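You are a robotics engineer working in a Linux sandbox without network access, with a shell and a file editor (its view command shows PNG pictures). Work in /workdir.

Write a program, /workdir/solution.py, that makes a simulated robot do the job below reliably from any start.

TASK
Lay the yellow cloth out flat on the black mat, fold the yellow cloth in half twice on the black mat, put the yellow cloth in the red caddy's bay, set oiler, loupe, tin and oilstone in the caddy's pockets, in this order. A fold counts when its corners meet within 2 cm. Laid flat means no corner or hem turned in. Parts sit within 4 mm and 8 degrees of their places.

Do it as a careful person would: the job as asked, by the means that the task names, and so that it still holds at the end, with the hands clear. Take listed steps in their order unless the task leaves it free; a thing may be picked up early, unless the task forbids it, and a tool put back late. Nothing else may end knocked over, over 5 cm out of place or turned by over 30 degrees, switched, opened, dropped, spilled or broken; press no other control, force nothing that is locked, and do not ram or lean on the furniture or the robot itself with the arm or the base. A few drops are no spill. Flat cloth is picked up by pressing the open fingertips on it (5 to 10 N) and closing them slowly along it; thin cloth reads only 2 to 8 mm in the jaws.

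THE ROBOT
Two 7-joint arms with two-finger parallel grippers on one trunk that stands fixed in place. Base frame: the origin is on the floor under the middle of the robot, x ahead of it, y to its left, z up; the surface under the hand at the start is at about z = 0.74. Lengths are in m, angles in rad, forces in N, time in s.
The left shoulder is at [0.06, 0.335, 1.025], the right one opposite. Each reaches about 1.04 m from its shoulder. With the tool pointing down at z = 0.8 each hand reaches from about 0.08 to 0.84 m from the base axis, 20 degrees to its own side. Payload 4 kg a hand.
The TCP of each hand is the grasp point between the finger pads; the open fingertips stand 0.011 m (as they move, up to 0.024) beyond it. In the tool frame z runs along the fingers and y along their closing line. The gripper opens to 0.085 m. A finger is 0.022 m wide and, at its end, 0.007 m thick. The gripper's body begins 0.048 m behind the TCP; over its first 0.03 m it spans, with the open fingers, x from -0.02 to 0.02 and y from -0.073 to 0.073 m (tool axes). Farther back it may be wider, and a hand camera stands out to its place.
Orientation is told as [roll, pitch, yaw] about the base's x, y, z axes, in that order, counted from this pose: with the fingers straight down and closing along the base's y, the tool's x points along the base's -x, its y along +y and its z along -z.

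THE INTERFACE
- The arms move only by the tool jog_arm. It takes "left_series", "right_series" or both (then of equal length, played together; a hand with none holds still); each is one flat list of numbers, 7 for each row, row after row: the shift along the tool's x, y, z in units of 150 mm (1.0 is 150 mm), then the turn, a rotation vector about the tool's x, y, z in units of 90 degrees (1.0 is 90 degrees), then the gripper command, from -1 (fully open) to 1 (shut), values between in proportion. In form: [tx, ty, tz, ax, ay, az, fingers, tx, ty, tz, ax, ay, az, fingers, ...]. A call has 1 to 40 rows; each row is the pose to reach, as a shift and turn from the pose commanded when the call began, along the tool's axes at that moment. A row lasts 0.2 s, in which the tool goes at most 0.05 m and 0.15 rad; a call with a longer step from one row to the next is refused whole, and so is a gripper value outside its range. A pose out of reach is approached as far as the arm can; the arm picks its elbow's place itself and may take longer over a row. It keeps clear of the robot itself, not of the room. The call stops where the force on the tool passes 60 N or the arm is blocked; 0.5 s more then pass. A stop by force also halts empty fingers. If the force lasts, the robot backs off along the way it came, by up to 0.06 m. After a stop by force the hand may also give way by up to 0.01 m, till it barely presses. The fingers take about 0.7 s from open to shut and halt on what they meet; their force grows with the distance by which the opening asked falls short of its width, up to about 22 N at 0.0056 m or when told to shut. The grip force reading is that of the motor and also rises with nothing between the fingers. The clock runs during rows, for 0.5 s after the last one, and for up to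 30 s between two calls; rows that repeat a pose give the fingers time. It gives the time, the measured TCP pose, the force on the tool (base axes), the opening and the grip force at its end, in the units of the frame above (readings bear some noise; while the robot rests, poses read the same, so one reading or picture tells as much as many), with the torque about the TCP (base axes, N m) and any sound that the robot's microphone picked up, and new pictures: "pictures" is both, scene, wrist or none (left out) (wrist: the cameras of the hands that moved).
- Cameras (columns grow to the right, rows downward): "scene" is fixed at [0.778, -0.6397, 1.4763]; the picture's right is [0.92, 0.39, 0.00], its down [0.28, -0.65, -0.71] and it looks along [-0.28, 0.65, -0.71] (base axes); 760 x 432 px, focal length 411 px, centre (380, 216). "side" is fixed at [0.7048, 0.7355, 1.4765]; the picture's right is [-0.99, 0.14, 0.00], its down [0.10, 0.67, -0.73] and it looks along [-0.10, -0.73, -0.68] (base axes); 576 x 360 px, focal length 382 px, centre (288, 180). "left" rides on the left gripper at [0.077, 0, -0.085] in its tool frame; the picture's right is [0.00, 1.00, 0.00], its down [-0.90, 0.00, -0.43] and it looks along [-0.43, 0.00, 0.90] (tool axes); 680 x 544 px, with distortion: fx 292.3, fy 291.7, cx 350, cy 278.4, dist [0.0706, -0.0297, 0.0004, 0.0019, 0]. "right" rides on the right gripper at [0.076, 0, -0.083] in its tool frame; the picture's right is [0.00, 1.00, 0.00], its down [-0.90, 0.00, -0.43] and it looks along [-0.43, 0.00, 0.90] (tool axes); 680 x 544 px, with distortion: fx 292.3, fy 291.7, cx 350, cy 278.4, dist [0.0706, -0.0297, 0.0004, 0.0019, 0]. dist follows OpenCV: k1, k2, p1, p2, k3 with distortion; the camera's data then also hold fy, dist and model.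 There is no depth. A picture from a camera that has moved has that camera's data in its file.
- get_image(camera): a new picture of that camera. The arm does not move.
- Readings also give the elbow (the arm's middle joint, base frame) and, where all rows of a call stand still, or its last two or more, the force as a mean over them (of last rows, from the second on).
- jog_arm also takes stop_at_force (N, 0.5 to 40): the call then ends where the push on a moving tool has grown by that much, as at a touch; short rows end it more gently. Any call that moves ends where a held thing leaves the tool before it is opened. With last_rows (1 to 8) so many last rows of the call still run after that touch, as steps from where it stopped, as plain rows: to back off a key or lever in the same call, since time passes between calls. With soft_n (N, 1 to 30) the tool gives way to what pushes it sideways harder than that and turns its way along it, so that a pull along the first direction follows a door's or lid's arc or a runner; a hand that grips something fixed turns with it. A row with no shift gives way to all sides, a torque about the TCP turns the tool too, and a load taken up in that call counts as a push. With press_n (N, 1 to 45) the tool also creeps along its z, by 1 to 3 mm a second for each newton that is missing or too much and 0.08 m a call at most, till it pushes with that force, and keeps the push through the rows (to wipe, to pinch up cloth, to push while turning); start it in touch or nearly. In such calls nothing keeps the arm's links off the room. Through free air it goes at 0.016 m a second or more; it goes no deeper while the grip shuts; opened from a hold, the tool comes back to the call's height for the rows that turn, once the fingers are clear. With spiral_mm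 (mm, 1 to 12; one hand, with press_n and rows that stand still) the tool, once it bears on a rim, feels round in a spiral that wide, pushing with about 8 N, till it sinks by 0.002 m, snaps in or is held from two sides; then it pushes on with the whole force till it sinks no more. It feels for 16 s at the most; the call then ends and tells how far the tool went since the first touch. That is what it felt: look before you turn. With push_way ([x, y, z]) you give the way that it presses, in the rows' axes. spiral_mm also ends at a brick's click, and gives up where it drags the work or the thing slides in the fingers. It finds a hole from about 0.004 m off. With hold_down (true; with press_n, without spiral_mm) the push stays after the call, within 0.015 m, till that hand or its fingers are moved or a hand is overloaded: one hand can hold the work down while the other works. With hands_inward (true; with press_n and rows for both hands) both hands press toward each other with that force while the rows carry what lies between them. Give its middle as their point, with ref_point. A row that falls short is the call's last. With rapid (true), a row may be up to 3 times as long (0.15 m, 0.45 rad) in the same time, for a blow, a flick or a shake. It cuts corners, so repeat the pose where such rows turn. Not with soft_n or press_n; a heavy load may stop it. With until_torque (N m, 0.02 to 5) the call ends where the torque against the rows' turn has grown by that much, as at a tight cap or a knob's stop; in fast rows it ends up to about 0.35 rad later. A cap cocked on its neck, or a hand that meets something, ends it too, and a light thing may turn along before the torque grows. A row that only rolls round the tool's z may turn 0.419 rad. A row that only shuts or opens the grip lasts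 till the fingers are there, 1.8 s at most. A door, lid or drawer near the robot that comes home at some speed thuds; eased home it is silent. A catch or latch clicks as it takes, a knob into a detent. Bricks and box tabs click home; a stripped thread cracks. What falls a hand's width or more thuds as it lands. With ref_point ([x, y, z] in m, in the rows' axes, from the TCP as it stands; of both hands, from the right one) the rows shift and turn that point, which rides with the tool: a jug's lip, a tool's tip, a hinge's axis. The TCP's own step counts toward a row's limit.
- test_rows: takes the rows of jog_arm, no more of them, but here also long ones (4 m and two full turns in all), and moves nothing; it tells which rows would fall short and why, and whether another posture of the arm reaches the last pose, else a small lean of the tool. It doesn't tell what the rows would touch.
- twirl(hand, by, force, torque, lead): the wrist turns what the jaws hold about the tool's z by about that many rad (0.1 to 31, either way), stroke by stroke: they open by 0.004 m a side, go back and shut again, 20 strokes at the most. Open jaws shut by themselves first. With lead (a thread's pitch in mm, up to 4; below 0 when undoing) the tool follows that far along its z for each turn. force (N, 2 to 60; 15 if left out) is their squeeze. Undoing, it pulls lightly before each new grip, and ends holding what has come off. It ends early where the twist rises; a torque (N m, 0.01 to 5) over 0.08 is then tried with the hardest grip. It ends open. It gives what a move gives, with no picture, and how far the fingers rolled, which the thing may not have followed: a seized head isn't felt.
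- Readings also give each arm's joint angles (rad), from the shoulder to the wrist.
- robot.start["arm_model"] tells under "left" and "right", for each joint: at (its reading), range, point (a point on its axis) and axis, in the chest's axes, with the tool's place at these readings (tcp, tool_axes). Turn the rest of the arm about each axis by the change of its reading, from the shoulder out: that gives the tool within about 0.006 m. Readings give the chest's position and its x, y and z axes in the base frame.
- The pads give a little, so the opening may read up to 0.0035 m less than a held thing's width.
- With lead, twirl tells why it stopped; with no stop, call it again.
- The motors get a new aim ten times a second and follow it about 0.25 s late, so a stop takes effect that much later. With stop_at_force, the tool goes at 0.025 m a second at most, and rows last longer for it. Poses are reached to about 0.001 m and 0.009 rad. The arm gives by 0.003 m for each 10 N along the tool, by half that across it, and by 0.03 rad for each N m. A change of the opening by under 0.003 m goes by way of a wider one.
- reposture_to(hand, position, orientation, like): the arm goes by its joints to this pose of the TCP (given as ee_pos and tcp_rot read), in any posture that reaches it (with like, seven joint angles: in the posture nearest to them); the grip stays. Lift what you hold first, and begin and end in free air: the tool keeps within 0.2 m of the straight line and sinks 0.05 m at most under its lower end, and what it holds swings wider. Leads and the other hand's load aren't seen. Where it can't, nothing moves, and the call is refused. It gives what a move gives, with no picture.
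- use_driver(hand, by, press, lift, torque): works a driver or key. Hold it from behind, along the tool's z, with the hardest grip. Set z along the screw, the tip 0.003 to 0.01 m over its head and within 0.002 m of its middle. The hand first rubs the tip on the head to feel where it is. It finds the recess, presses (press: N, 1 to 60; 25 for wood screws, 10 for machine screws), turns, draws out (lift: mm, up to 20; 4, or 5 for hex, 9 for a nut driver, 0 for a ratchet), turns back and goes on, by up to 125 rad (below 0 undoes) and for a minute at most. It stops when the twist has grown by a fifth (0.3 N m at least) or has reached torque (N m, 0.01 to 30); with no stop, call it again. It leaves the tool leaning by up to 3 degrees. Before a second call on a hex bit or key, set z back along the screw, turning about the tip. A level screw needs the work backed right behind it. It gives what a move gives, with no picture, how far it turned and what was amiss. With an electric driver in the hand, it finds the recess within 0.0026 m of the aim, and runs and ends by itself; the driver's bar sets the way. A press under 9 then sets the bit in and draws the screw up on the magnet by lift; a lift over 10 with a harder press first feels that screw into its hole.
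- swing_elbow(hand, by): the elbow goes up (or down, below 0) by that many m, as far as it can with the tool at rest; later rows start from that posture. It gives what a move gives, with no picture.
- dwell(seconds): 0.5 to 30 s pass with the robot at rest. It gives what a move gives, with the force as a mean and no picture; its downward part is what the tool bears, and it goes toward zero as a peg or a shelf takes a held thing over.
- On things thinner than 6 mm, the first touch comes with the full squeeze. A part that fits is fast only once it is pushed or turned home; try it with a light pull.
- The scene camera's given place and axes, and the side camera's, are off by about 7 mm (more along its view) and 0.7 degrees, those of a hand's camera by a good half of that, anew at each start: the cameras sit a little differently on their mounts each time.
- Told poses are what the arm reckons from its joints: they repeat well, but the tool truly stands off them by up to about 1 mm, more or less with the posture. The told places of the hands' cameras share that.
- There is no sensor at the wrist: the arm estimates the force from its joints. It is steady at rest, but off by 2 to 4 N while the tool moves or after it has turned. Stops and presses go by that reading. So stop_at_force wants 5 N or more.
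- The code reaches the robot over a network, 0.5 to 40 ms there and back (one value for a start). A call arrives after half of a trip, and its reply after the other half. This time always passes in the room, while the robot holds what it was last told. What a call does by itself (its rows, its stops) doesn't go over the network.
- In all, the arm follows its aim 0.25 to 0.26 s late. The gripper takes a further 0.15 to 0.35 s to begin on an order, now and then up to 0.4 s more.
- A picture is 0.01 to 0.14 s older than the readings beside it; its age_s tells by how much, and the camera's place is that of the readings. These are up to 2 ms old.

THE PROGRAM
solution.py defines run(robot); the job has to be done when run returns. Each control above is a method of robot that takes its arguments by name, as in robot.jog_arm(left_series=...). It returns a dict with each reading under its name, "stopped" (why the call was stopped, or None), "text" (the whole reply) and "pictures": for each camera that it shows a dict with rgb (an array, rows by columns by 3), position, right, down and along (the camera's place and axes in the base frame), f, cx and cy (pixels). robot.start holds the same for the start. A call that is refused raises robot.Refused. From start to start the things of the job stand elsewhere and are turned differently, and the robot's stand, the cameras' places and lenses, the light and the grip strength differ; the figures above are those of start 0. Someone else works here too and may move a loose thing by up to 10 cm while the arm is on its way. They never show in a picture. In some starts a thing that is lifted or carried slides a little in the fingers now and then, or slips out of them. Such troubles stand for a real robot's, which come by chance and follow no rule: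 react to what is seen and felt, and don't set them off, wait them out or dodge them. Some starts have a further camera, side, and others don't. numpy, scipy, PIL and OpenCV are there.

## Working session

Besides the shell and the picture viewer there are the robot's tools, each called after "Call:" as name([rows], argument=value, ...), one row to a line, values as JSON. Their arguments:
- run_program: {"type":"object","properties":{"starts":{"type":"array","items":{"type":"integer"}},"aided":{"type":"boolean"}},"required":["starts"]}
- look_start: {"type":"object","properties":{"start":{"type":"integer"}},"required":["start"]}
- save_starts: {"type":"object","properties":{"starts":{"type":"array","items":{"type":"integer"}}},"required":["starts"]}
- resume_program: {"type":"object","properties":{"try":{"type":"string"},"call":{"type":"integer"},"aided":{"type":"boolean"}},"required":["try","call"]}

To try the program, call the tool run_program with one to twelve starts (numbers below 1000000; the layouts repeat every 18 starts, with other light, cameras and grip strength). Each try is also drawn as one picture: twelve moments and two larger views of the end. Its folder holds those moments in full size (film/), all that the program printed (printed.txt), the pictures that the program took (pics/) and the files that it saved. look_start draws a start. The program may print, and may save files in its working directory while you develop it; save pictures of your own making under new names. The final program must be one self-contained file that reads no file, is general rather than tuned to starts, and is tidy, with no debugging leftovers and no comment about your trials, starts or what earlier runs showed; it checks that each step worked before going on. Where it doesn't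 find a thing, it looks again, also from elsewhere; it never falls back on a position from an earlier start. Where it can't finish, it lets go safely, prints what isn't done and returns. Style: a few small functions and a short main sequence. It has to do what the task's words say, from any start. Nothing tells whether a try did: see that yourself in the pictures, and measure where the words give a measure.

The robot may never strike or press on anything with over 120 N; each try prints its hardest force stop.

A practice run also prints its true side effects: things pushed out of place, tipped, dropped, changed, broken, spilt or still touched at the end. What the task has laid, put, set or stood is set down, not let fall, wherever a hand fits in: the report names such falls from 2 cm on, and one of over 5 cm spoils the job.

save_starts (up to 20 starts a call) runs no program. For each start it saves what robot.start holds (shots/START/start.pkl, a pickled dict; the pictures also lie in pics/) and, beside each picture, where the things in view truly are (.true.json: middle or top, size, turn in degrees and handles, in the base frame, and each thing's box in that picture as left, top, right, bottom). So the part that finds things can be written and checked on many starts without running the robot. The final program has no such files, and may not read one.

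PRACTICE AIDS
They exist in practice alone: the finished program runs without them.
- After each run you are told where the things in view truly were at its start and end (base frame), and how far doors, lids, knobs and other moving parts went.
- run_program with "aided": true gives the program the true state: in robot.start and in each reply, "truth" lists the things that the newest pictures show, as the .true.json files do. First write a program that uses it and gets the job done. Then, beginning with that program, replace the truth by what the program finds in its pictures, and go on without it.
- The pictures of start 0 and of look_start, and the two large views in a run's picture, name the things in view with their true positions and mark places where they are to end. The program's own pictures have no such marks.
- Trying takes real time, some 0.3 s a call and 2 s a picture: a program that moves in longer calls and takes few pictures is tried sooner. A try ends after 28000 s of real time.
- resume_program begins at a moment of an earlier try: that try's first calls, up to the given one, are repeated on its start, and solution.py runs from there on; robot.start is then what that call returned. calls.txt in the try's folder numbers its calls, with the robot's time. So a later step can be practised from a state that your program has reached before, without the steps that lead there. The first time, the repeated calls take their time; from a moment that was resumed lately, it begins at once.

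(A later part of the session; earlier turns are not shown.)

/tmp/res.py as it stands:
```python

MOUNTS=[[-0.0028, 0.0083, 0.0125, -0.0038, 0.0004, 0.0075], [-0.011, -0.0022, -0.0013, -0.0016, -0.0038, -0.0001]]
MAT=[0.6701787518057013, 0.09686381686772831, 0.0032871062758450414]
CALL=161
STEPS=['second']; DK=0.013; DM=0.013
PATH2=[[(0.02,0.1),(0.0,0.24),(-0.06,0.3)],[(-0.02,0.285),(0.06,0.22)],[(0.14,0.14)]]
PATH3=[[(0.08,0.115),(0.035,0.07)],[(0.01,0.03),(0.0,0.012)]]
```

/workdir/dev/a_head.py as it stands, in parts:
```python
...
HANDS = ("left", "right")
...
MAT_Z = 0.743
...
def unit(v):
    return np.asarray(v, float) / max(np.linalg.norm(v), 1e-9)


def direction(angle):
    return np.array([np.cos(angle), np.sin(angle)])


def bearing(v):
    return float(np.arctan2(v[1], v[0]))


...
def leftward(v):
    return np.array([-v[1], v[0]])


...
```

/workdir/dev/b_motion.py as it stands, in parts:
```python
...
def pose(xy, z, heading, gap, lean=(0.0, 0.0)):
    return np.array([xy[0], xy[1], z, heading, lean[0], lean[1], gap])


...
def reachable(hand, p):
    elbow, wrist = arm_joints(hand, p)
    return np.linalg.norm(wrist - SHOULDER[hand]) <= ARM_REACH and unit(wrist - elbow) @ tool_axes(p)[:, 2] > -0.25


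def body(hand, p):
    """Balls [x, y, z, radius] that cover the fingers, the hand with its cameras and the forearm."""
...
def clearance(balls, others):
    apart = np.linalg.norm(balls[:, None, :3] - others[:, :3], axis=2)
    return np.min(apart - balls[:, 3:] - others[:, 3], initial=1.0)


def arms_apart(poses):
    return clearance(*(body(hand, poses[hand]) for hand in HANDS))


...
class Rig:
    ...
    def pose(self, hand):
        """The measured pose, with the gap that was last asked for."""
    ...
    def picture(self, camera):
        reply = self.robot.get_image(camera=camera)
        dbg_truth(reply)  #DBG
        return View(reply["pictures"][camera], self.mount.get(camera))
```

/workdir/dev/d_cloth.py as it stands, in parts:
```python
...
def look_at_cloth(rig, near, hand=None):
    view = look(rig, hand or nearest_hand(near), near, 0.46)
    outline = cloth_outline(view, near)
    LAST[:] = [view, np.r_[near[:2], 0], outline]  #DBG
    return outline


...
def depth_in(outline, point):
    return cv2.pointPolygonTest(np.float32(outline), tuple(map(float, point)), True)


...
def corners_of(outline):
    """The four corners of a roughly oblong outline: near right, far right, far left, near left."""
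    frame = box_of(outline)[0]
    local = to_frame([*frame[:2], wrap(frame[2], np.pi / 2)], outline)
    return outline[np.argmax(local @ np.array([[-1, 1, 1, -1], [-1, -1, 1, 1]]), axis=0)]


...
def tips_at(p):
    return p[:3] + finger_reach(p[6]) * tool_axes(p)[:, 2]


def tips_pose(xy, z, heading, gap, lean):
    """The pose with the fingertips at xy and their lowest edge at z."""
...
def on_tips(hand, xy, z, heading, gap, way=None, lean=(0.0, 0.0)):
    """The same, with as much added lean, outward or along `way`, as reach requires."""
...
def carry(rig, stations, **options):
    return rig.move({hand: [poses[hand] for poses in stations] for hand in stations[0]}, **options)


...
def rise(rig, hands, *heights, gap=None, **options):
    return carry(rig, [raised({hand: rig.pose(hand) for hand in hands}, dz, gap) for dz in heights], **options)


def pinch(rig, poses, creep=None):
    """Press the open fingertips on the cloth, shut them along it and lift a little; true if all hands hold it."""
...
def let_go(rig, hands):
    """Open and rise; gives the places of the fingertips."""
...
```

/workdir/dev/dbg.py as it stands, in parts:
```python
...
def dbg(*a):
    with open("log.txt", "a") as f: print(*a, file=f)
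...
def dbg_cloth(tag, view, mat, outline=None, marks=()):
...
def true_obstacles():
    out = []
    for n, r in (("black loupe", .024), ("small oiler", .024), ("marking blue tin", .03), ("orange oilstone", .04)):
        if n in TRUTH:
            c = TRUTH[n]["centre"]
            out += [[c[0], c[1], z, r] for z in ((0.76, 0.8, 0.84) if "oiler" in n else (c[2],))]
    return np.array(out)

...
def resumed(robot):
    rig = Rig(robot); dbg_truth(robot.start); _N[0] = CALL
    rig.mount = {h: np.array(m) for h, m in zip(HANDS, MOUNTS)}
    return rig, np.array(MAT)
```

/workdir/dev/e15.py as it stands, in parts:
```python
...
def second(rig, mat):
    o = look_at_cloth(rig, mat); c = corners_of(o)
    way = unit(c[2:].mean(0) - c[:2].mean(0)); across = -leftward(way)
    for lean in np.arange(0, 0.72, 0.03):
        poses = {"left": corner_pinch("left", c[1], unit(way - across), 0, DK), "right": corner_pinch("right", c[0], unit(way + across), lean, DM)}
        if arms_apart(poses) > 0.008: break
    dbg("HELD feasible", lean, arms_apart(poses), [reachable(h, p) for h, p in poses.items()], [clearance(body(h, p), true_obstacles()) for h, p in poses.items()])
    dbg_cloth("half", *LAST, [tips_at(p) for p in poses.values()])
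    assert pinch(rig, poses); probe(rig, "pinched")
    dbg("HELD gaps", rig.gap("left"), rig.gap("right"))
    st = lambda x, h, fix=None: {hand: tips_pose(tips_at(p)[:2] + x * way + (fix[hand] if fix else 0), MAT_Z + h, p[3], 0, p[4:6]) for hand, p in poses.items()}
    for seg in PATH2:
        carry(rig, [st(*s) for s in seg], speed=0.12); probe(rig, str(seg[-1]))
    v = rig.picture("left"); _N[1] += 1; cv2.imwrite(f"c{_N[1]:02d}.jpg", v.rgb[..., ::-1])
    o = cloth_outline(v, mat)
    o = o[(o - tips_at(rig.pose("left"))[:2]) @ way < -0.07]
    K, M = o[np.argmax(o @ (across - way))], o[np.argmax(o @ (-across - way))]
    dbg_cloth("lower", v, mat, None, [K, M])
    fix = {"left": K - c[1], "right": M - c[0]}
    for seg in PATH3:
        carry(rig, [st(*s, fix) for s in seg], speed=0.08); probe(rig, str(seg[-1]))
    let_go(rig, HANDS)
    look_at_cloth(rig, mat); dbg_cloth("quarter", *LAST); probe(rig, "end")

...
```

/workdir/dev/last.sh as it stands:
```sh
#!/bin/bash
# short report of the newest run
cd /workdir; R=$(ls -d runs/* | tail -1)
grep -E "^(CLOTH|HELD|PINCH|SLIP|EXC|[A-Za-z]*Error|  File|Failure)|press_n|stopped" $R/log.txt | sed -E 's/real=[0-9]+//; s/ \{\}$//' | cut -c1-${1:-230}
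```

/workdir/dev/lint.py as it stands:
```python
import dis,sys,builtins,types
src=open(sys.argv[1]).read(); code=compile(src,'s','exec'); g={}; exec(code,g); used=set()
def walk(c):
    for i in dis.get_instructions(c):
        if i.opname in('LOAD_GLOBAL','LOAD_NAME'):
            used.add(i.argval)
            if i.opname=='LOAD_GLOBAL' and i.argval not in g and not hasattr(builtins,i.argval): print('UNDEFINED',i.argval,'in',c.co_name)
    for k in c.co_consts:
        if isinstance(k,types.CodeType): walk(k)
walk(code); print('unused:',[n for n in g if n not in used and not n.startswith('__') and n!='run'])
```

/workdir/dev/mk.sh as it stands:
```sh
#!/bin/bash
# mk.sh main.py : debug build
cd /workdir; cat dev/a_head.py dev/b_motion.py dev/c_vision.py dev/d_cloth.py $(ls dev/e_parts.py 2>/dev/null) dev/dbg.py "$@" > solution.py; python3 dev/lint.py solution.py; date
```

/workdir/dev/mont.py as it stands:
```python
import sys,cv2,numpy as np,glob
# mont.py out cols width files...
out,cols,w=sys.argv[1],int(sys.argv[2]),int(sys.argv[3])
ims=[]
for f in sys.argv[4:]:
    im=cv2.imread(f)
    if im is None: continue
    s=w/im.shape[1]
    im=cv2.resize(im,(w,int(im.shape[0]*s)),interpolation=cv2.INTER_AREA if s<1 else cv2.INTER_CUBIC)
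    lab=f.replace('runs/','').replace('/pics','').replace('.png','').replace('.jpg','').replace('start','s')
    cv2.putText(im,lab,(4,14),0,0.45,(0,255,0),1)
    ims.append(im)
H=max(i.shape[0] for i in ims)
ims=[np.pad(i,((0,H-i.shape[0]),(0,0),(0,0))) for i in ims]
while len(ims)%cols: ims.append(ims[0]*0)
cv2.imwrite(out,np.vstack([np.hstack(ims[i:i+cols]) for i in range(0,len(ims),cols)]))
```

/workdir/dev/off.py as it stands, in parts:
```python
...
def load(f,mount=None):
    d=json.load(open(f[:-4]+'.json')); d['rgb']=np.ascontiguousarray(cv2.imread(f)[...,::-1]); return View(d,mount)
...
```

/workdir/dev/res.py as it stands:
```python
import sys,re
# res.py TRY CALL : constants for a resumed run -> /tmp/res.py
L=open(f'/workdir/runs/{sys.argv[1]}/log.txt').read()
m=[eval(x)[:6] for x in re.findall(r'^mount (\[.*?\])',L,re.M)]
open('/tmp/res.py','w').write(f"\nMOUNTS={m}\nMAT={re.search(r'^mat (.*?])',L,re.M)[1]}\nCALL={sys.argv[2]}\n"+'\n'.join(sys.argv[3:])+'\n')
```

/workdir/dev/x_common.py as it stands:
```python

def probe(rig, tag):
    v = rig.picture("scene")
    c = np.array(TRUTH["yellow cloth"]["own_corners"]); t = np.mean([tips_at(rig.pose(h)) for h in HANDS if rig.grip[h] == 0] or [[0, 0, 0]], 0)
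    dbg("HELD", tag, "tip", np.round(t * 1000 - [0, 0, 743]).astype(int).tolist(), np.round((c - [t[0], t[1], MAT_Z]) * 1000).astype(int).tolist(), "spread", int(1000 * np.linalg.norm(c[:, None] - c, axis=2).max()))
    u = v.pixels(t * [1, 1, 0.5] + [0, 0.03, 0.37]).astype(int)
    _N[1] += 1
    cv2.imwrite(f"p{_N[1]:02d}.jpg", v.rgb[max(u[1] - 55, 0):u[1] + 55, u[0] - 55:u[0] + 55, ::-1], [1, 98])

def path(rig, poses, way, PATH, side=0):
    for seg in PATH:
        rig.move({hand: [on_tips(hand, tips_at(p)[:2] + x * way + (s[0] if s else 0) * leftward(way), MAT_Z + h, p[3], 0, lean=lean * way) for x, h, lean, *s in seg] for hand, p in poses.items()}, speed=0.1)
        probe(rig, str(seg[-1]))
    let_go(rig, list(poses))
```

```bash
cd /workdir && dev/last.sh 200; R=$(ls -d runs/* | tail -1); python3 dev/mont.py /tmp/m.png 4 360 $R/[cd]*.jpg $R/p*.jpg
```

```text
HELD feasible 0.57 0.008964830131956258 [np.True_, np.True_] [np.float64(0.13881045166724285), np.float64(0.02335546520725547)]
CLOTH half [[0.666, 0.22, 0.75], [0.656, 0.213, 0.757], [0.662, -0.079, 0.744], [0.667, -0.073, 0.744]] 0.48 0.767 hems [0.014, 0.292, 0.008, 0.293]
  #167 t=424.9  {'press_n': 9} | l [0.656, -0.068, 0.767, -0.784, 0.02, -0.02] gap=0.0016 F=[-0.2, 0.4, 8.7] | r [0.551, -0.053, 0.769, 0.791, 0.407, 0.411] gap=0.0043 F=[-5.1, 0.4, 8.1]
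HELD pinched tip [607, -56, 17] [[51, 272, 8], [41, 263, 14], [39, -5, 15], [43, -9, 22]] spread 281
HELD gaps 0.0016 0.0039
HELD (-0.06, 0.3) tip [602, -53, 185] [[23, 111, 1], [11, 107, 8], [43, 2, 173], [46, -2, 179]] spread 212
HELD (0.06, 0.22) tip [601, -56, 197] [[20, 102, 1], [8, 91, 6], [42, 5, 179], [46, 1, 186]] spread 212
HELD (0.14, 0.14) tip [603, 79, 143] [[14, -25, 1], [5, -41, 1], [44, 1, 140], [48, -3, 147]] spread 156
CLOTH lower [[0.617, 0.054, 0.744], [0.608, 0.038, 0.744], [0.647, 0.079, 0.883], [0.651, 0.076, 0.89]] 0.19 0.919 hems [0.018, 0.15, 0.009, 0.152]
EXC Traceback (most recent call last):
  File "solution.py", line 919, in run
  File "solution.py", line 985, in run
  File "solution.py", line 978, in second
  File "solution.py", line 624, in carry
  File "solution.py", line 212, in move
```

View /tmp/m.png

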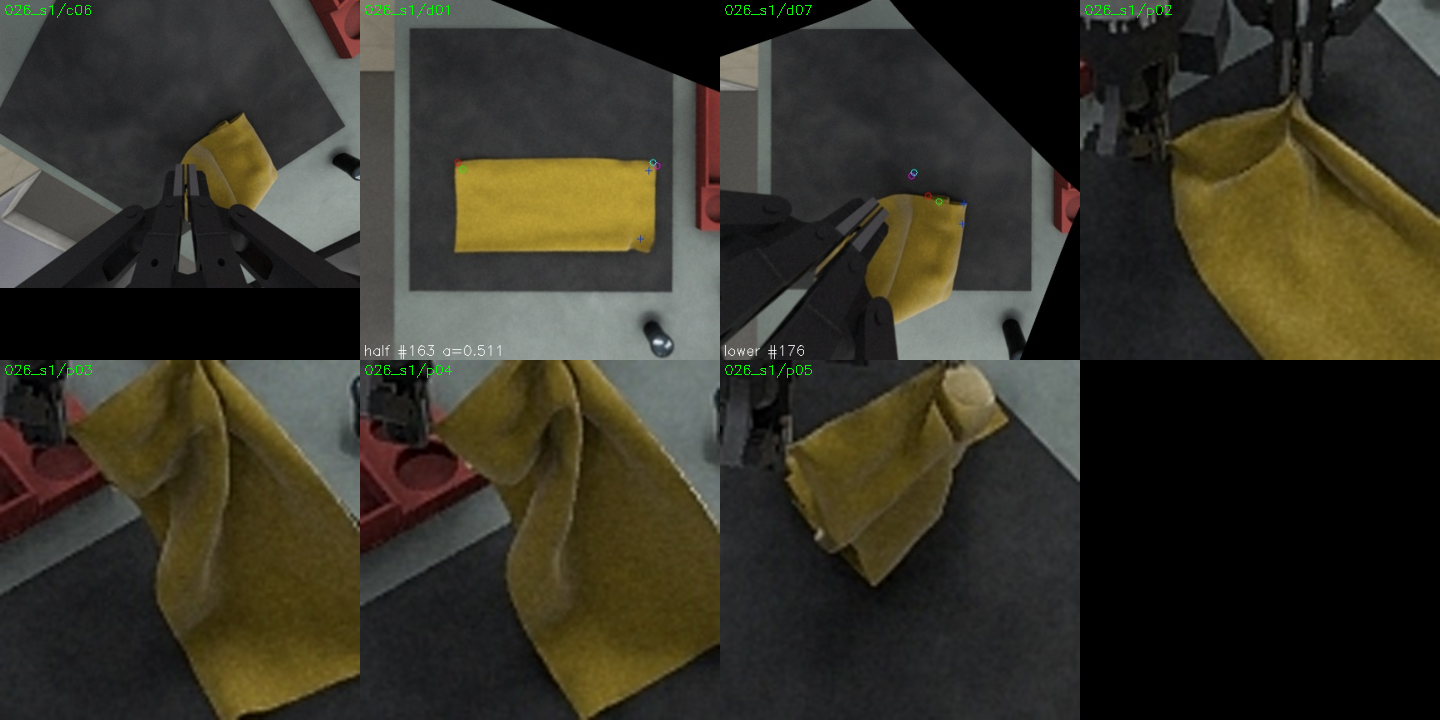

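```bash
cd /workdir && grep -E "^  #17[0-4]" runs/026_start1/log.txt | cut -c1-700; python3 - <<'EOF'
import pickle
s=pickle.load(open('/workdir/shots/1/start.pkl','rb'))
for h in ('left','right'):
    m=s['arm_model'][h]
    print(h,[j['range'] for j in m['joints']] if 'joints' in m else m)
EOF
```

```text
  #170 t=428.9 real=85  | l [0.651, -0.057, 0.939, -0.779, 0.014, -0.018] gap=0.0016 F=[-2.9, -1.4, 0.8] MISS 0.147 q=[0.574, 1.251, -0.037, 0.026, 0.03, 1.843, 0.201] | r [0.544, -0.058, 0.963, 0.783, 0.397, 0.402] gap=0.0039 F=[3.3, -1.0, -1.1] MISS 0.126 q=[0.148, 0.389, -0.33, 1.859, -0.19, 0.386, 0.518]
  #172 t=430.1 real=93  | l [0.649, -0.058, 0.946, -0.784, 0.016, -0.02] gap=0.0016 F=[-4.7, -0.6, 1.6] MISS 0.067 q=[0.576, 1.23, -0.03, 0.054, 0.019, 1.833, 0.202] | r [0.544, -0.063, 0.981, 0.782, 0.4, 0.402] gap=0.0039 F=[4.6, 1.4, -3.7] MISS 0.060 q=[0.129, 0.36, -0.337, 1.836, -0.194, 0.44, 0.524]
  #174 t=432.3 real=105  | l [0.653, 0.073, 0.906, -0.781, 0.015, -0.012] gap=0.0016 F=[-7.3, -0.9, 0.0] | r [0.543, 0.075, 0.912, 0.793, 0.404, 0.405] gap=0.0039 F=[3.9, -0.6, 0.1]
left {'at': [0.15743, 0.60353, -0.5147, 1.26292, 0.29042, 1.34757, 2.48238], 'range': [[-3.05433, 3.05433], [-2.19911, 2.19911], [-3.05433, 3.05433], [0.03491, 2.53073], [-3.05433, 3.05433], [-2.04204, 2.04204], [-3.05433, 3.05433]], 'point': [[0.06, 0.33, -0.1284], [0.0608, 0.3353, 0.0], [0.1798, 0.3229, 0.1732], [0.2943, 0.2991, 0.3482], [0.4515, 0.1695, 0.3039], [0.5331, 0.1061, 0.2805], [0.533, 0.106, 0.113]], 'axis': [[0.0, 0.0, -1.0], [0.1567, 0.9876, 0.0], [0.5605, -0.089, 0.8234], [0.5367, 0.7962, -0.2793], [0.7709, -0.5973, -0.2212], [0.6125, 0.7905, -0.0001], [0.0001, -0.0001, -1.0]], 'slides': [False, False, False, False, False, False, False], 'tcp': [0.533, 0.1059, -0.029],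 'tool_axes': [[-1.0, 0.0, -0.0001], [0.0, 1.0, -0.0001], [0.0001, -0.0001, -1.0]]}
right {'at': [-0.46461, 0.68888, -0.99239, 1.36904, 0.57229, 1.383, 2.61869], 'range': [[-3.05433, 3.05433], [-2.19911, 2.19911], [-3.05433, 3.05433], [0.03491, 2.53073], [-3.05433, 3.05433], [-2.04204, 2.04204], [-3.05433, 3.05433]], 'point': [[0.06, -0.33, -0.1284], [0.0576, -0.3348, 0.0], [0.1743, -0.4004, 0.1624], [0.2917, -0.4554, 0.3282], [0.467, -0.3481, 0.2929], [0.557, -0.2959, 0.2732], [0.5571, -0.2956, 0.1058]], 'axis': [[0.0, 0.0, 1.0], [0.4481, 0.894, 0.0], [-0.5683, 0.2848, -0.772], [-0.333, 0.7783, 0.5323], [-0.8511, -0.4911, 0.1857], [-0.4998, 0.8662, 0.0001], [-0.0007, -0.0006, 1.0]], 'slides': [False, False, False, False, False, False, False], 'tcp': [0.5572, -0.2956, -0.0363], 'tool_axes': [[-1.0, -0.0004, -0.0007], [-0.0004, 1.0, 0.0006], [0.0007, 0.0006, -1.0]]}
```

```bash
cd /workdir && python3 - <<'EOF'
s=open('dev/e15.py').read()
old=s[s.index("    st = lambda"):s.index("    for seg in PATH2")]
new='''    def st(x, h, fix=None):
        xy = {hand: tips_at(p)[:2] + x * way + (fix[hand] if fix else 0) + side * EASE / 2 * across for (hand, p), side in zip(poses.items(), (-1, 1))}
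        far = on_tips("left", xy["left"], MAT_Z + h, poses["left"][3], 0)
        for lean in np.arange(0, 1.3, 0.02):
            out = {"left": far, "right": tips_pose(xy["right"], MAT_Z + h, poses["right"][3], 0, lean * direction(poses["right"][3]))}
            if arms_apart(out) > 0.008 and lean > 0.5: break
        dbg("HELD leans", np.linalg.norm(far[4:6]).round(2), lean)
        return out
'''
s=s.replace(old,new).replace("assert pinch(rig, poses);", "assert pinch(rig, poses, {'left': -across * EASE / 0.07, 'right': across * EASE / 0.07});")
open('dev/e15.py','w').write(s)
EOF
python3 dev/res.py 010_start1 161 "STEPS=['second']; DK=0.013; DM=0.008; EASE=0.008" "PATH2=[[(0.02,0.1),(0.0,0.24),(-0.06,0.305)],[(-0.02,0.28),(0.06,0.22)],[(0.14,0.14)]]" "PATH3=[[(0.08,0.115),(0.035,0.07)],[(0.01,0.03),(0.0,0.012)]]"; dev/mk.sh /tmp/res.py dev/x_common.py dev/e15.py
```

```text
unused: ['find_mat', 'calibrate', 'spread', 'fold_once', 'fold_again', 'stow', 'path', 'second']
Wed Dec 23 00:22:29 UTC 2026
```

Call:
resume_program(try="018_start1", call=161, aided=true)

```text
start 1: the program ran to its end; ended at 436 s after 20 calls; force stops 0; side effects: wiper is still touched; picture: runs/027_start1/film.png
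truly, at the start (base frame, m): yellow cloth middle [0.387, -0.197, 0.756], its own corners [[0.313, -0.264, 0.741], [0.369, -0.156, 0.741], [0.421, -0.118, 0.762], [0.328, -0.276, 0.744]], 25% lying open; black mat top [0.67, 0.095, 0.743], turned -90.0 degrees; red caddy's bay top [0.732, -0.26, 0.744], turned -90.0 degrees; black loupe middle [0.413, -0.075, 0.76], turned -11.0 degrees; small oiler middle [0.525, -0.432, 0.799], turned 89.0 degrees; marking blue tin middle [0.468, -0.208, 0.756], turned -169.0 degrees; orange oilstone middle [0.483, -0.337, 0.752], turned 46.0 degrees; red caddy middle [0.7, -0.26, 0.755], turned -90.0 degrees; blue plug middle [0.682, -0.483, 0.751], turned -90.0 degrees; blue lead middle [0.562, -0.525, 0.746]; blue plug middle [0.682, -0.567, 0.751], turned -90.0 degrees; yellow plug middle [0.682, -0.633, 0.751], turned -90.0 degrees; yellow lead middle [0.562, -0.675, 0.746]
truly, at the end (base frame, m): yellow cloth middle [0.578, 0.057, 0.755], its own corners [[0.62, -0.015, 0.753], [0.609, -0.018, 0.75], [0.601, 0.005, 0.772], [0.604, 0.002, 0.772]], 22% lying open; black mat top [0.67, 0.095, 0.743], turned -90.0 degrees; red caddy's bay top [0.732, -0.26, 0.744], turned -90.0 degrees; black loupe middle [0.413, -0.075, 0.76], turned -11.0 degrees; small oiler middle [0.525, -0.432, 0.799], turned 89.0 degrees; marking blue tin middle [0.468, -0.208, 0.756], turned -169.0 degrees; orange oilstone middle [0.483, -0.337, 0.752], turned 46.0 degrees; red caddy middle [0.7, -0.26, 0.755], turned -90.0 degrees
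```

```bash
cd /workdir && dev/last.sh 200; R=$(ls -d runs/* | tail -1); python3 dev/mont.py /tmp/m.png 4 360 $R/[cd]*.jpg $R/p*.jpg
```

```text
HELD feasible 0.54 0.011512255547085237 [np.True_, np.True_] [np.float64(0.14091918273885684), np.float64(0.023366025028366155)]
CLOTH half [[0.666, 0.22, 0.75], [0.656, 0.213, 0.757], [0.662, -0.079, 0.744], [0.667, -0.073, 0.744]] 0.48 0.767 hems [0.014, 0.292, 0.008, 0.293]
  #167 t=411.1  {'press_n': 9} | l [0.656, -0.066, 0.762, -0.786, 0.008, -0.008] gap=0.0569 F=[-0.3, 0.6, 1.4] | r [0.548, -0.06, 0.765, 0.791, 0.379, 0.383] gap=0.0585 F=[-2.8, -0.7, 1.6] stopped in 
  #168 t=422.9  {'press_n': 9} | l [0.655, -0.069, 0.767, -0.784, 0.016, -0.016] gap=0.0031 F=[0.7, -1.1, 9.1] | r [0.552, -0.056, 0.769, 0.793, 0.382, 0.389] gap=0.0035 F=[-5.8, 0.1, 8.0]
HELD pinched tip [608, -58, 17] [[57, 273, 8], [47, 266, 14], [37, -1, 29], [41, -4, 29]] spread 278
HELD gaps 0.002 0.0035
HELD leans 0.02 0.54
HELD leans 0.18 0.58
HELD leans 0.38 0.7000000000000001
HELD (-0.06, 0.305) tip [602, -122, 310] [[1, 4, 55], [-5, 14, 56], [37, 6, 320], [40, 3, 322]] spread 270
HELD leans 0.28 0.66
HELD leans 0.08 0.54
HELD (0.06, 0.22) tip [603, -1, 224] [[18, -14, 11], [7, -16, 2], [40, 5, 238], [44, 2, 238]] spread 239
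HELD leans 0.0 0.54
HELD (0.14, 0.14) tip [601, 78, 144] [[20, -92, 11], [6, -93, 9], [42, 3, 157], [45, 0, 157]] spread 180
CLOTH lower [[0.621, -0.014, 0.754], [0.607, -0.015, 0.752], [0.642, 0.082, 0.899], [0.646, 0.078, 0.9]] 0.22 0.907 hems [0.014, 0.18, 0.006, 0.174]
HELD leans 0.0 0.96
HELD leans 0.0 0.96
HELD (0.035, 0.07) tip [584, 39, 73] [[37, -53, 11], [23, -54, 9], [17, 2, 86], [21, -2, 86]] spread 95
HELD leans 0.0 0.96
HELD leans 0.0 0.96
HELD (0.0, 0.012) tip [586, 5, 17] [[34, -20, 10], [23, -23, 7], [15, 0, 29], [18, -3, 29]] spread 33
EXC Traceback (most recent call last):
  File "solution.py", line 919, in run
  File "solution.py", line 992, in run
  File "solution.py", line 986, in second
  File "solution.py", line 698, in let_go
  File "solution.py", line 624, in carry
  File "solution.py", line 212, in move
```

View /tmp/m.png

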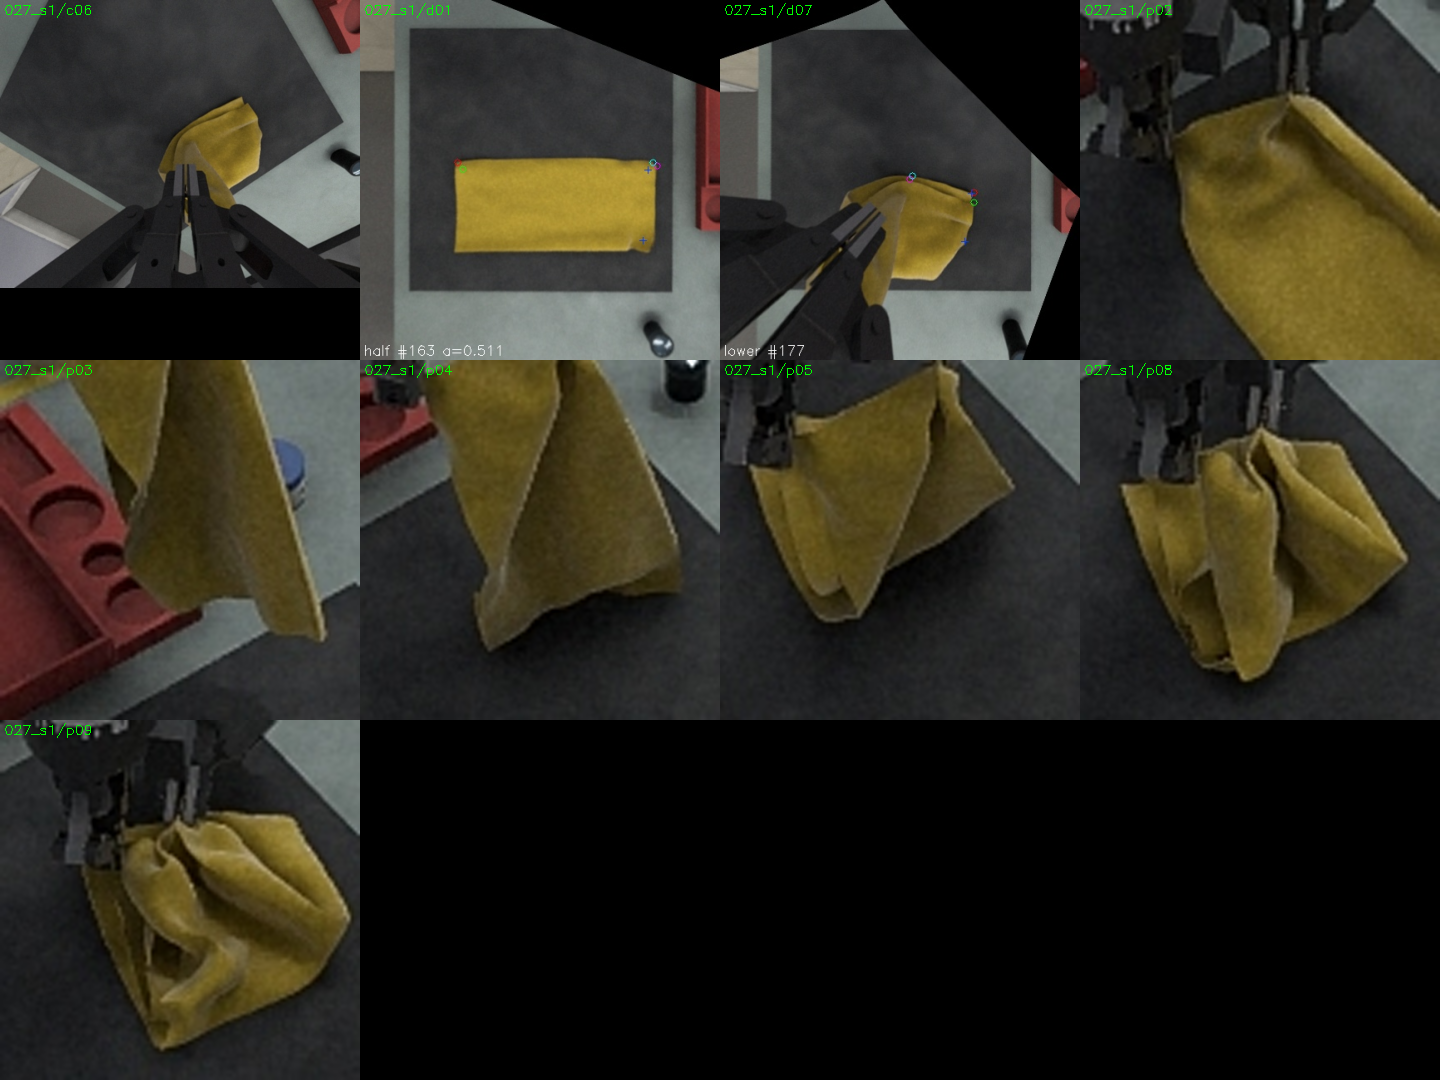

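```bash
cd /workdir && cat > dev/e16.py <<'EOF'

def second(rig, mat):
    o = look_at_cloth(rig, mat); c = corners_of(o)
    way = unit(c[2:].mean(0) - c[:2].mean(0)); across = -leftward(way)
    O = c[[0, 3]].mean(0); O = O - depth_in(o, O) * across + BIAS2 * way
    N = c[[1, 2]].mean(0); N = N + depth_in(o, N) * across + BIAS2 * way
    for lean in np.arange(0.2, 0.72, 0.03):
        poses = {"left": tips_pose(N - (BITE_N - GAP2 / 2) * across - 0.008 * way, MAT_Z, bearing(-way), GAP2, -lean * way),
                 "right": tips_pose(O + (BITE_O - GAP2 / 2) * across + 0.008 * way, MAT_Z, bearing(way), GAP2, lean * way)}
        if arms_apart(poses) > 0.015: break
    dbg("HELD feasible", lean, arms_apart(poses), [reachable(h, p) for h, p in poses.items()])
    assert pinch(rig, poses, {"left": -across * CREEP, "right": across * CREEP}); probe(rig, "pinched")
    now = {h: rig.pose(h) for h in HANDS}
    for seg in PATH2:
        st = [{hand: on_tips(hand, tips_at(p)[:2] + x * way, MAT_Z + h, p[3], 0, lean=p[4:6] + lean * way) for hand, p in now.items()} for x, h, lean in seg]
        carry(rig, st, speed=0.1); probe(rig, str(seg[-1]))
    let_go(rig, HANDS)
    look_at_cloth(rig, mat); dbg_cloth("quarter", *LAST); probe(rig, "end")

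@guarded
def run(robot):
    rig, mat = resumed(robot)
    for step in STEPS: globals()[step](rig, mat)
EOF
cat > dev/show.sh <<'EOF'
#!/bin/bash
cd /workdir; dev/last.sh ${1:-200}; R=$(ls -d runs/* | tail -1); python3 dev/mont.py /tmp/m.png ${2:-4} ${3:-330} $(ls $R/[cdp][0-9]*.jpg | awk -F/ '{print substr($NF,2) " " $0}' | sort -n | cut -d' ' -f2)
EOF
chmod +x dev/show.sh; sed -i 's/^    u = v.pixels(t \* /    if not t.any(): return\n    u = v.pixels(t * /' dev/x_common.py
python3 dev/res.py 010_start1 161 "STEPS=['second']; BIAS2=0.0; BITE_N=0.036; BITE_O=0.03; GAP2=0.046; CREEP=0.7" "PATH2=[[(0.02,0.06,0)],[(0.06,0.145,0)],[(-0.06,0.104,0)],[(-0.165,0.012,0)]]"; dev/mk.sh /tmp/res.py dev/x_common.py dev/e16.py
```

```text
unused: ['find_mat', 'calibrate', 'spread', 'fold_once', 'fold_again', 'stow', 'path', 'second']
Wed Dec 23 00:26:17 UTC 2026
```

Call:
resume_program(try="018_start1", call=161, aided=true)

```text
start 1: the program ran to its end; ended at 423 s after 16 calls; force stops 0; side effects: wiper is still touched; picture: runs/028_start1/film.png
truly, at the start (base frame, m): yellow cloth middle [0.387, -0.197, 0.756], its own corners [[0.313, -0.264, 0.741], [0.369, -0.156, 0.741], [0.421, -0.118, 0.762], [0.328, -0.276, 0.744]], 25% lying open; black mat top [0.67, 0.095, 0.743], turned -90.0 degrees; red caddy's bay top [0.732, -0.26, 0.744], turned -90.0 degrees; black loupe middle [0.413, -0.075, 0.76], turned -11.0 degrees; small oiler middle [0.525, -0.432, 0.799], turned 89.0 degrees; marking blue tin middle [0.468, -0.208, 0.756], turned -169.0 degrees; orange oilstone middle [0.483, -0.337, 0.752], turned 46.0 degrees; red caddy middle [0.7, -0.26, 0.755], turned -90.0 degrees; blue plug middle [0.682, -0.483, 0.751], turned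 -90.0 degrees; blue lead middle [0.562, -0.525, 0.746]; blue plug middle [0.682, -0.567, 0.751], turned -90.0 degrees; yellow plug middle [0.682, -0.633, 0.751], turned -90.0 degrees; yellow lead middle [0.562, -0.675, 0.746]
truly, at the end (base frame, m): yellow cloth middle [0.611, -0.034, 0.752], its own corners [[0.683, 0.027, 0.744], [0.671, 0.03, 0.751], [0.677, 0.036, 0.744], [0.692, -0.028, 0.756]], 25% lying open; black mat top [0.67, 0.095, 0.743], turned -90.0 degrees; red caddy's bay top [0.732, -0.26, 0.744], turned -90.0 degrees; black loupe middle [0.413, -0.075, 0.76], turned -11.0 degrees; small oiler middle [0.525, -0.432, 0.799], turned 89.0 degrees; marking blue tin middle [0.468, -0.208, 0.756], turned -169.0 degrees; orange oilstone middle [0.483, -0.337, 0.752], turned 46.0 degrees; red caddy middle [0.7, -0.26, 0.755], turned -90.0 degrees; blue plug middle [0.682, -0.483, 0.751], turned -90.0 degrees; blue lead middle [0.562, -0.525, 0.746]
```

```bash
cd /workdir && dev/show.sh 200 3 360
```

```text
HELD feasible 0.5 0.015336052871494501 [np.True_, np.True_]
  #167 t=413.7  {'press_n': 9} | l [0.645, 0.071, 0.771, -1.57, 0.002, -0.505] gap=0.0035 F=[2.2, 2.8, 9.1] | r [0.556, 0.085, 0.771, 1.58, 0.003, 0.508] gap=0.0023 F=[-2.8, -2.7, 9.6]
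HELD pinched tip [599, 77, 21] [[78, 127, 1], [67, 130, 6], [62, -145, 1], [65, -141, 1]] spread 275
HELD (0.02, 0.06, 0) tip [600, 97, 66] [[79, 101, 1], [67, 105, 4], [61, -133, 1], [65, -126, 1]] spread 238
HELD (0.06, 0.145, 0) tip [599, 136, 150] [[61, 12, 36], [50, 27, 31], [52, -34, 1], [72, -37, 41]] spread 68
HELD (-0.06, 0.104, 0) tip [599, 17, 109] [[72, 41, 1], [62, 54, 3], [67, 57, 1], [80, -12, 7]] spread 70
HELD (-0.165, 0.012, 0) tip [600, -89, 18] [[83, 116, 1], [71, 119, 8], [77, 125, 1], [92, 61, 13]] spread 66
EXC Traceback (most recent call last):
  File "solution.py", line 919, in run
  File "solution.py", line 972, in run
  File "solution.py", line 966, in second
  File "solution.py", line 698, in let_go
  File "solution.py", line 624, in carry
  File "solution.py", line 212, in move
```

View /tmp/m.png

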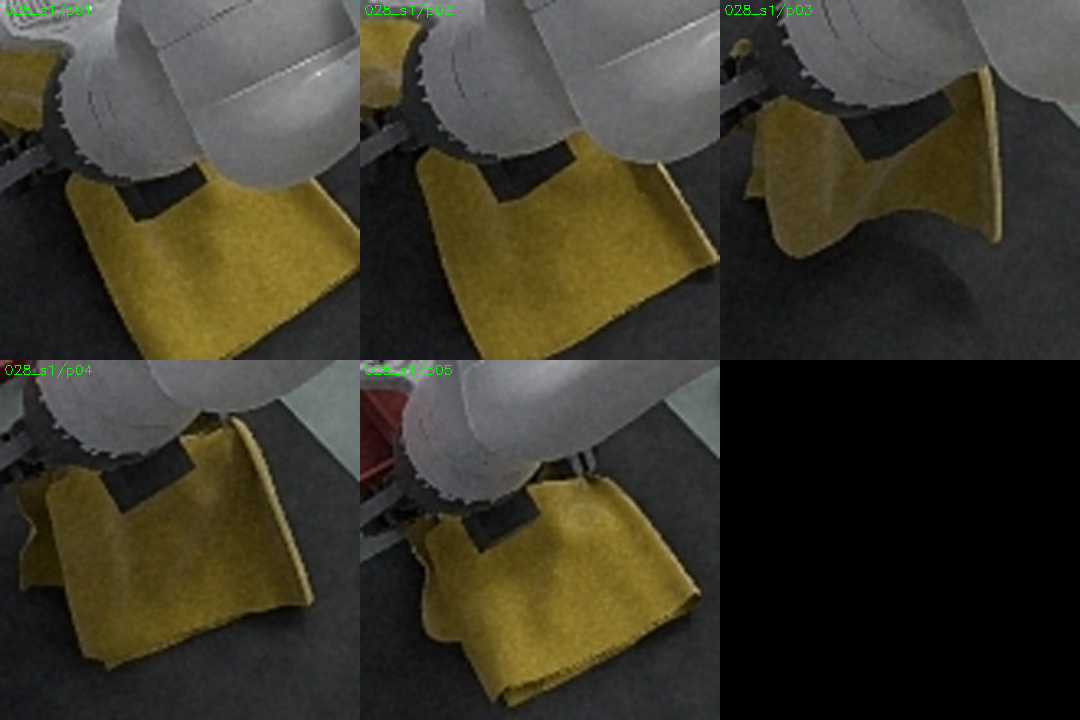

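```bash
cd /workdir && cat dev/e8.py dev/e9.py; for r in 011 012 013 014; do echo == $r; sed -n '/^CALL=/,/^$/p' runs/${r}_start1/solution.py | head -5; grep -E "^(HELD|CLOTH)" runs/${r}_start1/log.txt | cut -c1-170 | tail -5; done
```

```text
@guarded
def run(robot):
    rig, mat = resumed(robot)
    o = look_at_cloth(rig, mat); c = corners_of(o)
    poses, paths, creep = {}, {}, {}
    for hand, k, j, n, (gap, u, v, dev, pitch, over) in zip(HANDS, (3, 0), (2, 1), (0, 3), VAR):
        sgn = 1 if hand == "left" else -1
        way = unit(c[j] - c[k]); mid = (c[j] + c[k]) / 2; hem = unit(c[n] - c[k])
        heading = bearing(way) - sgn * dev
        spot = c[k] + u * way + (v + gap / 2) * hem
        creep[hand] = hem
        poses[hand] = on_tips(hand, spot, MAT_Z, heading, gap, direction(heading), pitch * direction(heading))
        spot = spot + gap / 2 * hem
        target = spot - 2 * ((spot - mid) @ way) * way + over * way
        paths[hand] = [on_tips(hand, spot + t * (target - spot), MAT_Z + h, heading, 0, lean=(1 - t) * poses[hand][4:6])
                       for t, h in ((0.04, 0.02), (0.2, 0.06), (0.38, 0.09), (0.5, 0.1), (0.65, 0.09), (0.85, 0.055), (0.97, 0.022), (1, 0.006))]
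    dbg_cloth("fold", *LAST, [tips_at(p) for p in poses.values()])
    if pinch(rig, poses, creep):
        rig.move(paths, speed=0.08, pictures="wrist")
        dbg("HELD", TRUTH["yellow cloth"]["own_corners"])
        let_go(rig, HANDS)
    look_at_cloth(rig, mat); dbg_cloth("after", *LAST)

def probe(rig, tag):
    v = rig.picture("scene")
    c = np.array(TRUTH["yellow cloth"]["own_corners"]); t = np.mean([tips_at(rig.pose(h)) for h in HANDS if rig.grip[h] == 0] or [[0, 0, 0]], 0)
    dbg("HELD", tag, "tip", np.round(t * 1000 - [0, 0, 743]).astype(int).tolist(), np.round((c - [t[0], t[1], MAT_Z]) * 1000).astype(int).tolist())
    u = v.pixels(np.array([*MAT[:2], 0.79])).astype(int)
    _N[1] += 1
    cv2.imwrite(f"p{_N[1]:02d}.jpg", v.rgb[max(u[1] - 60, 0):u[1] + 70, u[0] - 95:u[0] + 95, ::-1], [1, 98])

@guarded
def run(robot):
    rig, mat = resumed(robot)
    o = look_at_cloth(rig, mat); c = corners_of(o)
    middles = c[2:].mean(0), c[:2].mean(0)
    line = unit(middles[0] - middles[1]); way = -leftward(line)
    poses = {}
    for hand, middle, side in zip(HANDS, middles, (1, -1)):
        poses[hand] = level_pinch(hand, middle - side * (INSET - depth_in(o, middle)) * line + BIAS * way, bearing(line), GAP)
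    if pinch(rig, poses):
        for seg in PATH:
            rig.move({hand: [on_tips(hand, tips_at(p)[:2] + x * way, MAT_Z + h, p[3], 0, lean=lean * way) for x, h, lean in seg] for hand, p in poses.items()}, speed=0.1)
            probe(rig, str(seg[-1]))
        let_go(rig, HANDS)
    look_at_cloth(rig, mat); dbg_cloth("after", *LAST)
== 011
CALL=148
GAP=0.036
VAR=[(0,1,0),(0,0,0)]

CLOTH fold [[0.759, 0.226, 0.744], [0.486, 0.214, 0.744], [0.491, -0.077, 0.747], [0.764, -0.068, 0.744]] 1.0 0.751 hems [0.273, 0.291, 0.273, 0.294] {}
HELD [[0.747, 0.23, 0.744], [0.716, 0.218, 0.755], [0.726, -0.069, 0.757], [0.753, -0.067, 0.744]]
CLOTH after [[0.748, 0.229, 0.744], [0.712, 0.201, 0.751], [0.739, -0.061, 0.778], [0.752, -0.067, 0.744]] 0.44 0.778 hems [0.046, 0.265, 0.037, 0.296] {}
== 012
CALL=148
VAR=[(0.03,0.006,0.002,0,0,0.004),(0.024,0.003,0.0,0,0.6,0.004)]

CLOTH fold [[0.759, 0.226, 0.744], [0.486, 0.214, 0.744], [0.491, -0.077, 0.747], [0.764, -0.068, 0.744]] 1.0 0.751 hems [0.273, 0.291, 0.273, 0.294] {}
CLOTH after [[0.745, 0.232, 0.744], [0.484, 0.204, 0.744], [0.496, -0.08, 0.748], [0.764, -0.063, 0.744]] 0.97 0.757 hems [0.262, 0.284, 0.269, 0.296] {}
== 013
CALL=148
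VAR=[(0.03,0.006,0.002,0,0,0.004),(0.022,0.006,0.001,0,0.0,0.004)]

CLOTH fold [[0.759, 0.226, 0.744], [0.486, 0.214, 0.744], [0.491, -0.077, 0.747], [0.764, -0.068, 0.744]] 1.0 0.751 hems [0.273, 0.291, 0.273, 0.294] {}
CLOTH after [[0.744, 0.234, 0.744], [0.477, 0.204, 0.744], [0.491, -0.071, 0.748], [0.762, -0.061, 0.744]] 0.97 0.759 hems [0.269, 0.275, 0.271, 0.296] {}
== 014
CALL=148
VAR=[(0.03,0.006,0.002,0,0,0.004),(0.036,0.007,0.002,0,0.0,0.004)]

CLOTH fold [[0.759, 0.226, 0.744], [0.486, 0.214, 0.744], [0.491, -0.077, 0.747], [0.764, -0.068, 0.744]] 1.0 0.751 hems [0.273, 0.291, 0.273, 0.294] {}
HELD [[0.748, 0.233, 0.744], [0.745, 0.2, 0.748], [0.739, -0.03, 0.747], [0.759, -0.064, 0.744]]
CLOTH after [[0.748, 0.232, 0.744], [0.737, 0.2, 0.761], [0.74, -0.036, 0.764], [0.759, -0.063, 0.744]] 0.44 0.779 hems [0.038, 0.236, 0.039, 0.295] {}
```

```bash
cd /workdir && cat > dev/e17.py <<'EOF'

def wrist_pic(rig, hand):
    v = rig.picture(hand); _N[1] += 1; cv2.imwrite(f"c{_N[1]:02d}.jpg", v.rgb[130:470, 180:520, ::-1], [1, 95])

def second(rig, mat):
    o = look_at_cloth(rig, mat); c = corners_of(o)
    way = unit(c[2:].mean(0) - c[:2].mean(0)); across = -leftward(way)
    K = c[1] - IN_K * across; K = K - depth_in(o, K) * way
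    M = c[0] + IN_M * across; M = M - depth_in(o, M) * way
    for lean in np.arange(0.2, 0.72, 0.03):
        poses = {"left": tips_pose(K + (BITE - GAP2 / 2) * way, MAT_Z, bearing(across), GAP2, -LEAN_K * across),
                 "right": tips_pose(M + (BITE - GAP2 / 2) * way + 0.008 * across, MAT_Z, bearing(across), GAP2, lean * across)}
        if arms_apart(poses) > 0.012: break
    dbg("HELD feasible", lean, arms_apart(poses), [reachable(h, p) for h, p in poses.items()], clearance(body("right", poses["right"]), true_obstacles()))
    assert pinch(rig, poses, dict.fromkeys(HANDS, way * CREEP)); probe(rig, "pinched"); wrist_pic(rig, "left")
    st = lambda t, x, h, gap: {hand: tips_pose(tips_at(p)[:2] - (BITE - GAP2 / 2) * way + t * (c[j] - c[k]) + x * way, MAT_Z + h, p[3], gap, p[4:6]) for (hand, p), k, j in zip(poses.items(), (1, 0), (2, 3))}
    for seg in PATH2:
        carry(rig, [st(*s) for s in seg], speed=0.07); probe(rig, str(seg[-1]))
        if seg[-1][2] < 0.02: wrist_pic(rig, "left")
    rise(rig, HANDS, 0.02, 0.1)
    look_at_cloth(rig, mat); dbg_cloth("quarter", *LAST); probe(rig, "end")

@guarded
def run(robot):
    rig, mat = resumed(robot)
    for step in STEPS: globals()[step](rig, mat)
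EOF
python3 dev/res.py 010_start1 161 "STEPS=['second']; IN_K=0.013; IN_M=0.008; BITE=0.028; GAP2=0.04; CREEP=0.8; LEAN_K=0.05" "PATH2=[[(0.2,0,0.06,0),(0.4,0,0.1,0),(0.55,0,0.11,0)],[(0.8,0,0.08,0),(1,-0.03,0.035,0),(1,-0.028,0.012,0)],[(1,-0.016,0.012,0.024)],[(1,0.022,0.011,0.024)]]"; dev/mk.sh /tmp/res.py dev/x_common.py dev/e17.py
```

```text
unused: ['find_mat', 'calibrate', 'spread', 'fold_once', 'fold_again', 'stow', 'path', 'second']
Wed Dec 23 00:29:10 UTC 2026
```

Call:
resume_program(try="018_start1", call=161, aided=true)

```text
start 1: the program ran to its end; ended at 406 s after 4 calls; force stops 0; side effects: none; picture: runs/029_start1/film.png
truly, at the start (base frame, m): yellow cloth middle [0.387, -0.197, 0.756], its own corners [[0.313, -0.264, 0.741], [0.369, -0.156, 0.741], [0.421, -0.118, 0.762], [0.328, -0.276, 0.744]], 25% lying open; black mat top [0.67, 0.095, 0.743], turned -90.0 degrees; red caddy's bay top [0.732, -0.26, 0.744], turned -90.0 degrees; black loupe middle [0.413, -0.075, 0.76], turned -11.0 degrees; small oiler middle [0.525, -0.432, 0.799], turned 89.0 degrees; marking blue tin middle [0.468, -0.208, 0.756], turned -169.0 degrees; orange oilstone middle [0.483, -0.337, 0.752], turned 46.0 degrees; red caddy middle [0.7, -0.26, 0.755], turned -90.0 degrees; blue plug middle [0.682, -0.483, 0.751], turned -90.0 degrees; blue lead middle [0.562, -0.525, 0.746]; blue plug middle [0.682, -0.567, 0.751], turned -90.0 degrees; yellow plug middle [0.682, -0.633, 0.751], turned -90.0 degrees; yellow lead middle [0.562, -0.675, 0.746]
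truly, at the end (base frame, m): yellow cloth middle [0.603, 0.072, 0.747], its own corners [[0.666, 0.22, 0.75], [0.656, 0.213, 0.757], [0.662, -0.079, 0.744], [0.667, -0.073, 0.744]], 48% lying open; black mat top [0.67, 0.095, 0.743], turned -90.0 degrees; red caddy's bay top [0.732, -0.26, 0.744], turned -90.0 degrees; black loupe middle [0.413, -0.075, 0.76], turned -11.0 degrees; small oiler middle [0.525, -0.432, 0.799], turned 89.0 degrees; marking blue tin middle [0.468, -0.208, 0.756], turned -169.0 degrees; orange oilstone middle [0.483, -0.337, 0.752], turned 46.0 degrees; blue lead middle [0.562, -0.525, 0.746]; blue plug middle [0.682, -0.483, 0.751], turned -90.0 degrees; red caddy middle [0.7, -0.26, 0.755], turned -90.0 degrees; blue plug middle [0.682, -0.567, 0.751], turned -90.0 degrees; yellow lead middle [0.562, -0.675, 0.746]
```

```bash
cd /workdir && dev/show.sh 200 5 280
```

```text
HELD feasible 0.71 -0.0028417640205958827 [np.False_, np.True_] -0.01862428115774606
EXC Traceback (most recent call last):
  File "solution.py", line 919, in run
  File "solution.py", line 975, in run
  File "solution.py", line 964, in second
  File "solution.py", line 683, in pinch
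  File "solution.py", line 662, in touch_down
  File "solution.py", line 231, in travel
  File "solution.py", line 212, in movels: cannot access 'runs/029_start1/[cdp][0-9]*.jpg': No such file or directory
Traceback (most recent call last):
  File "/workdir/dev/mont.py", line 13, in <module>
    H=max(i.shape[0] for i in ims)
ValueError: max() iterable argument is empty
```

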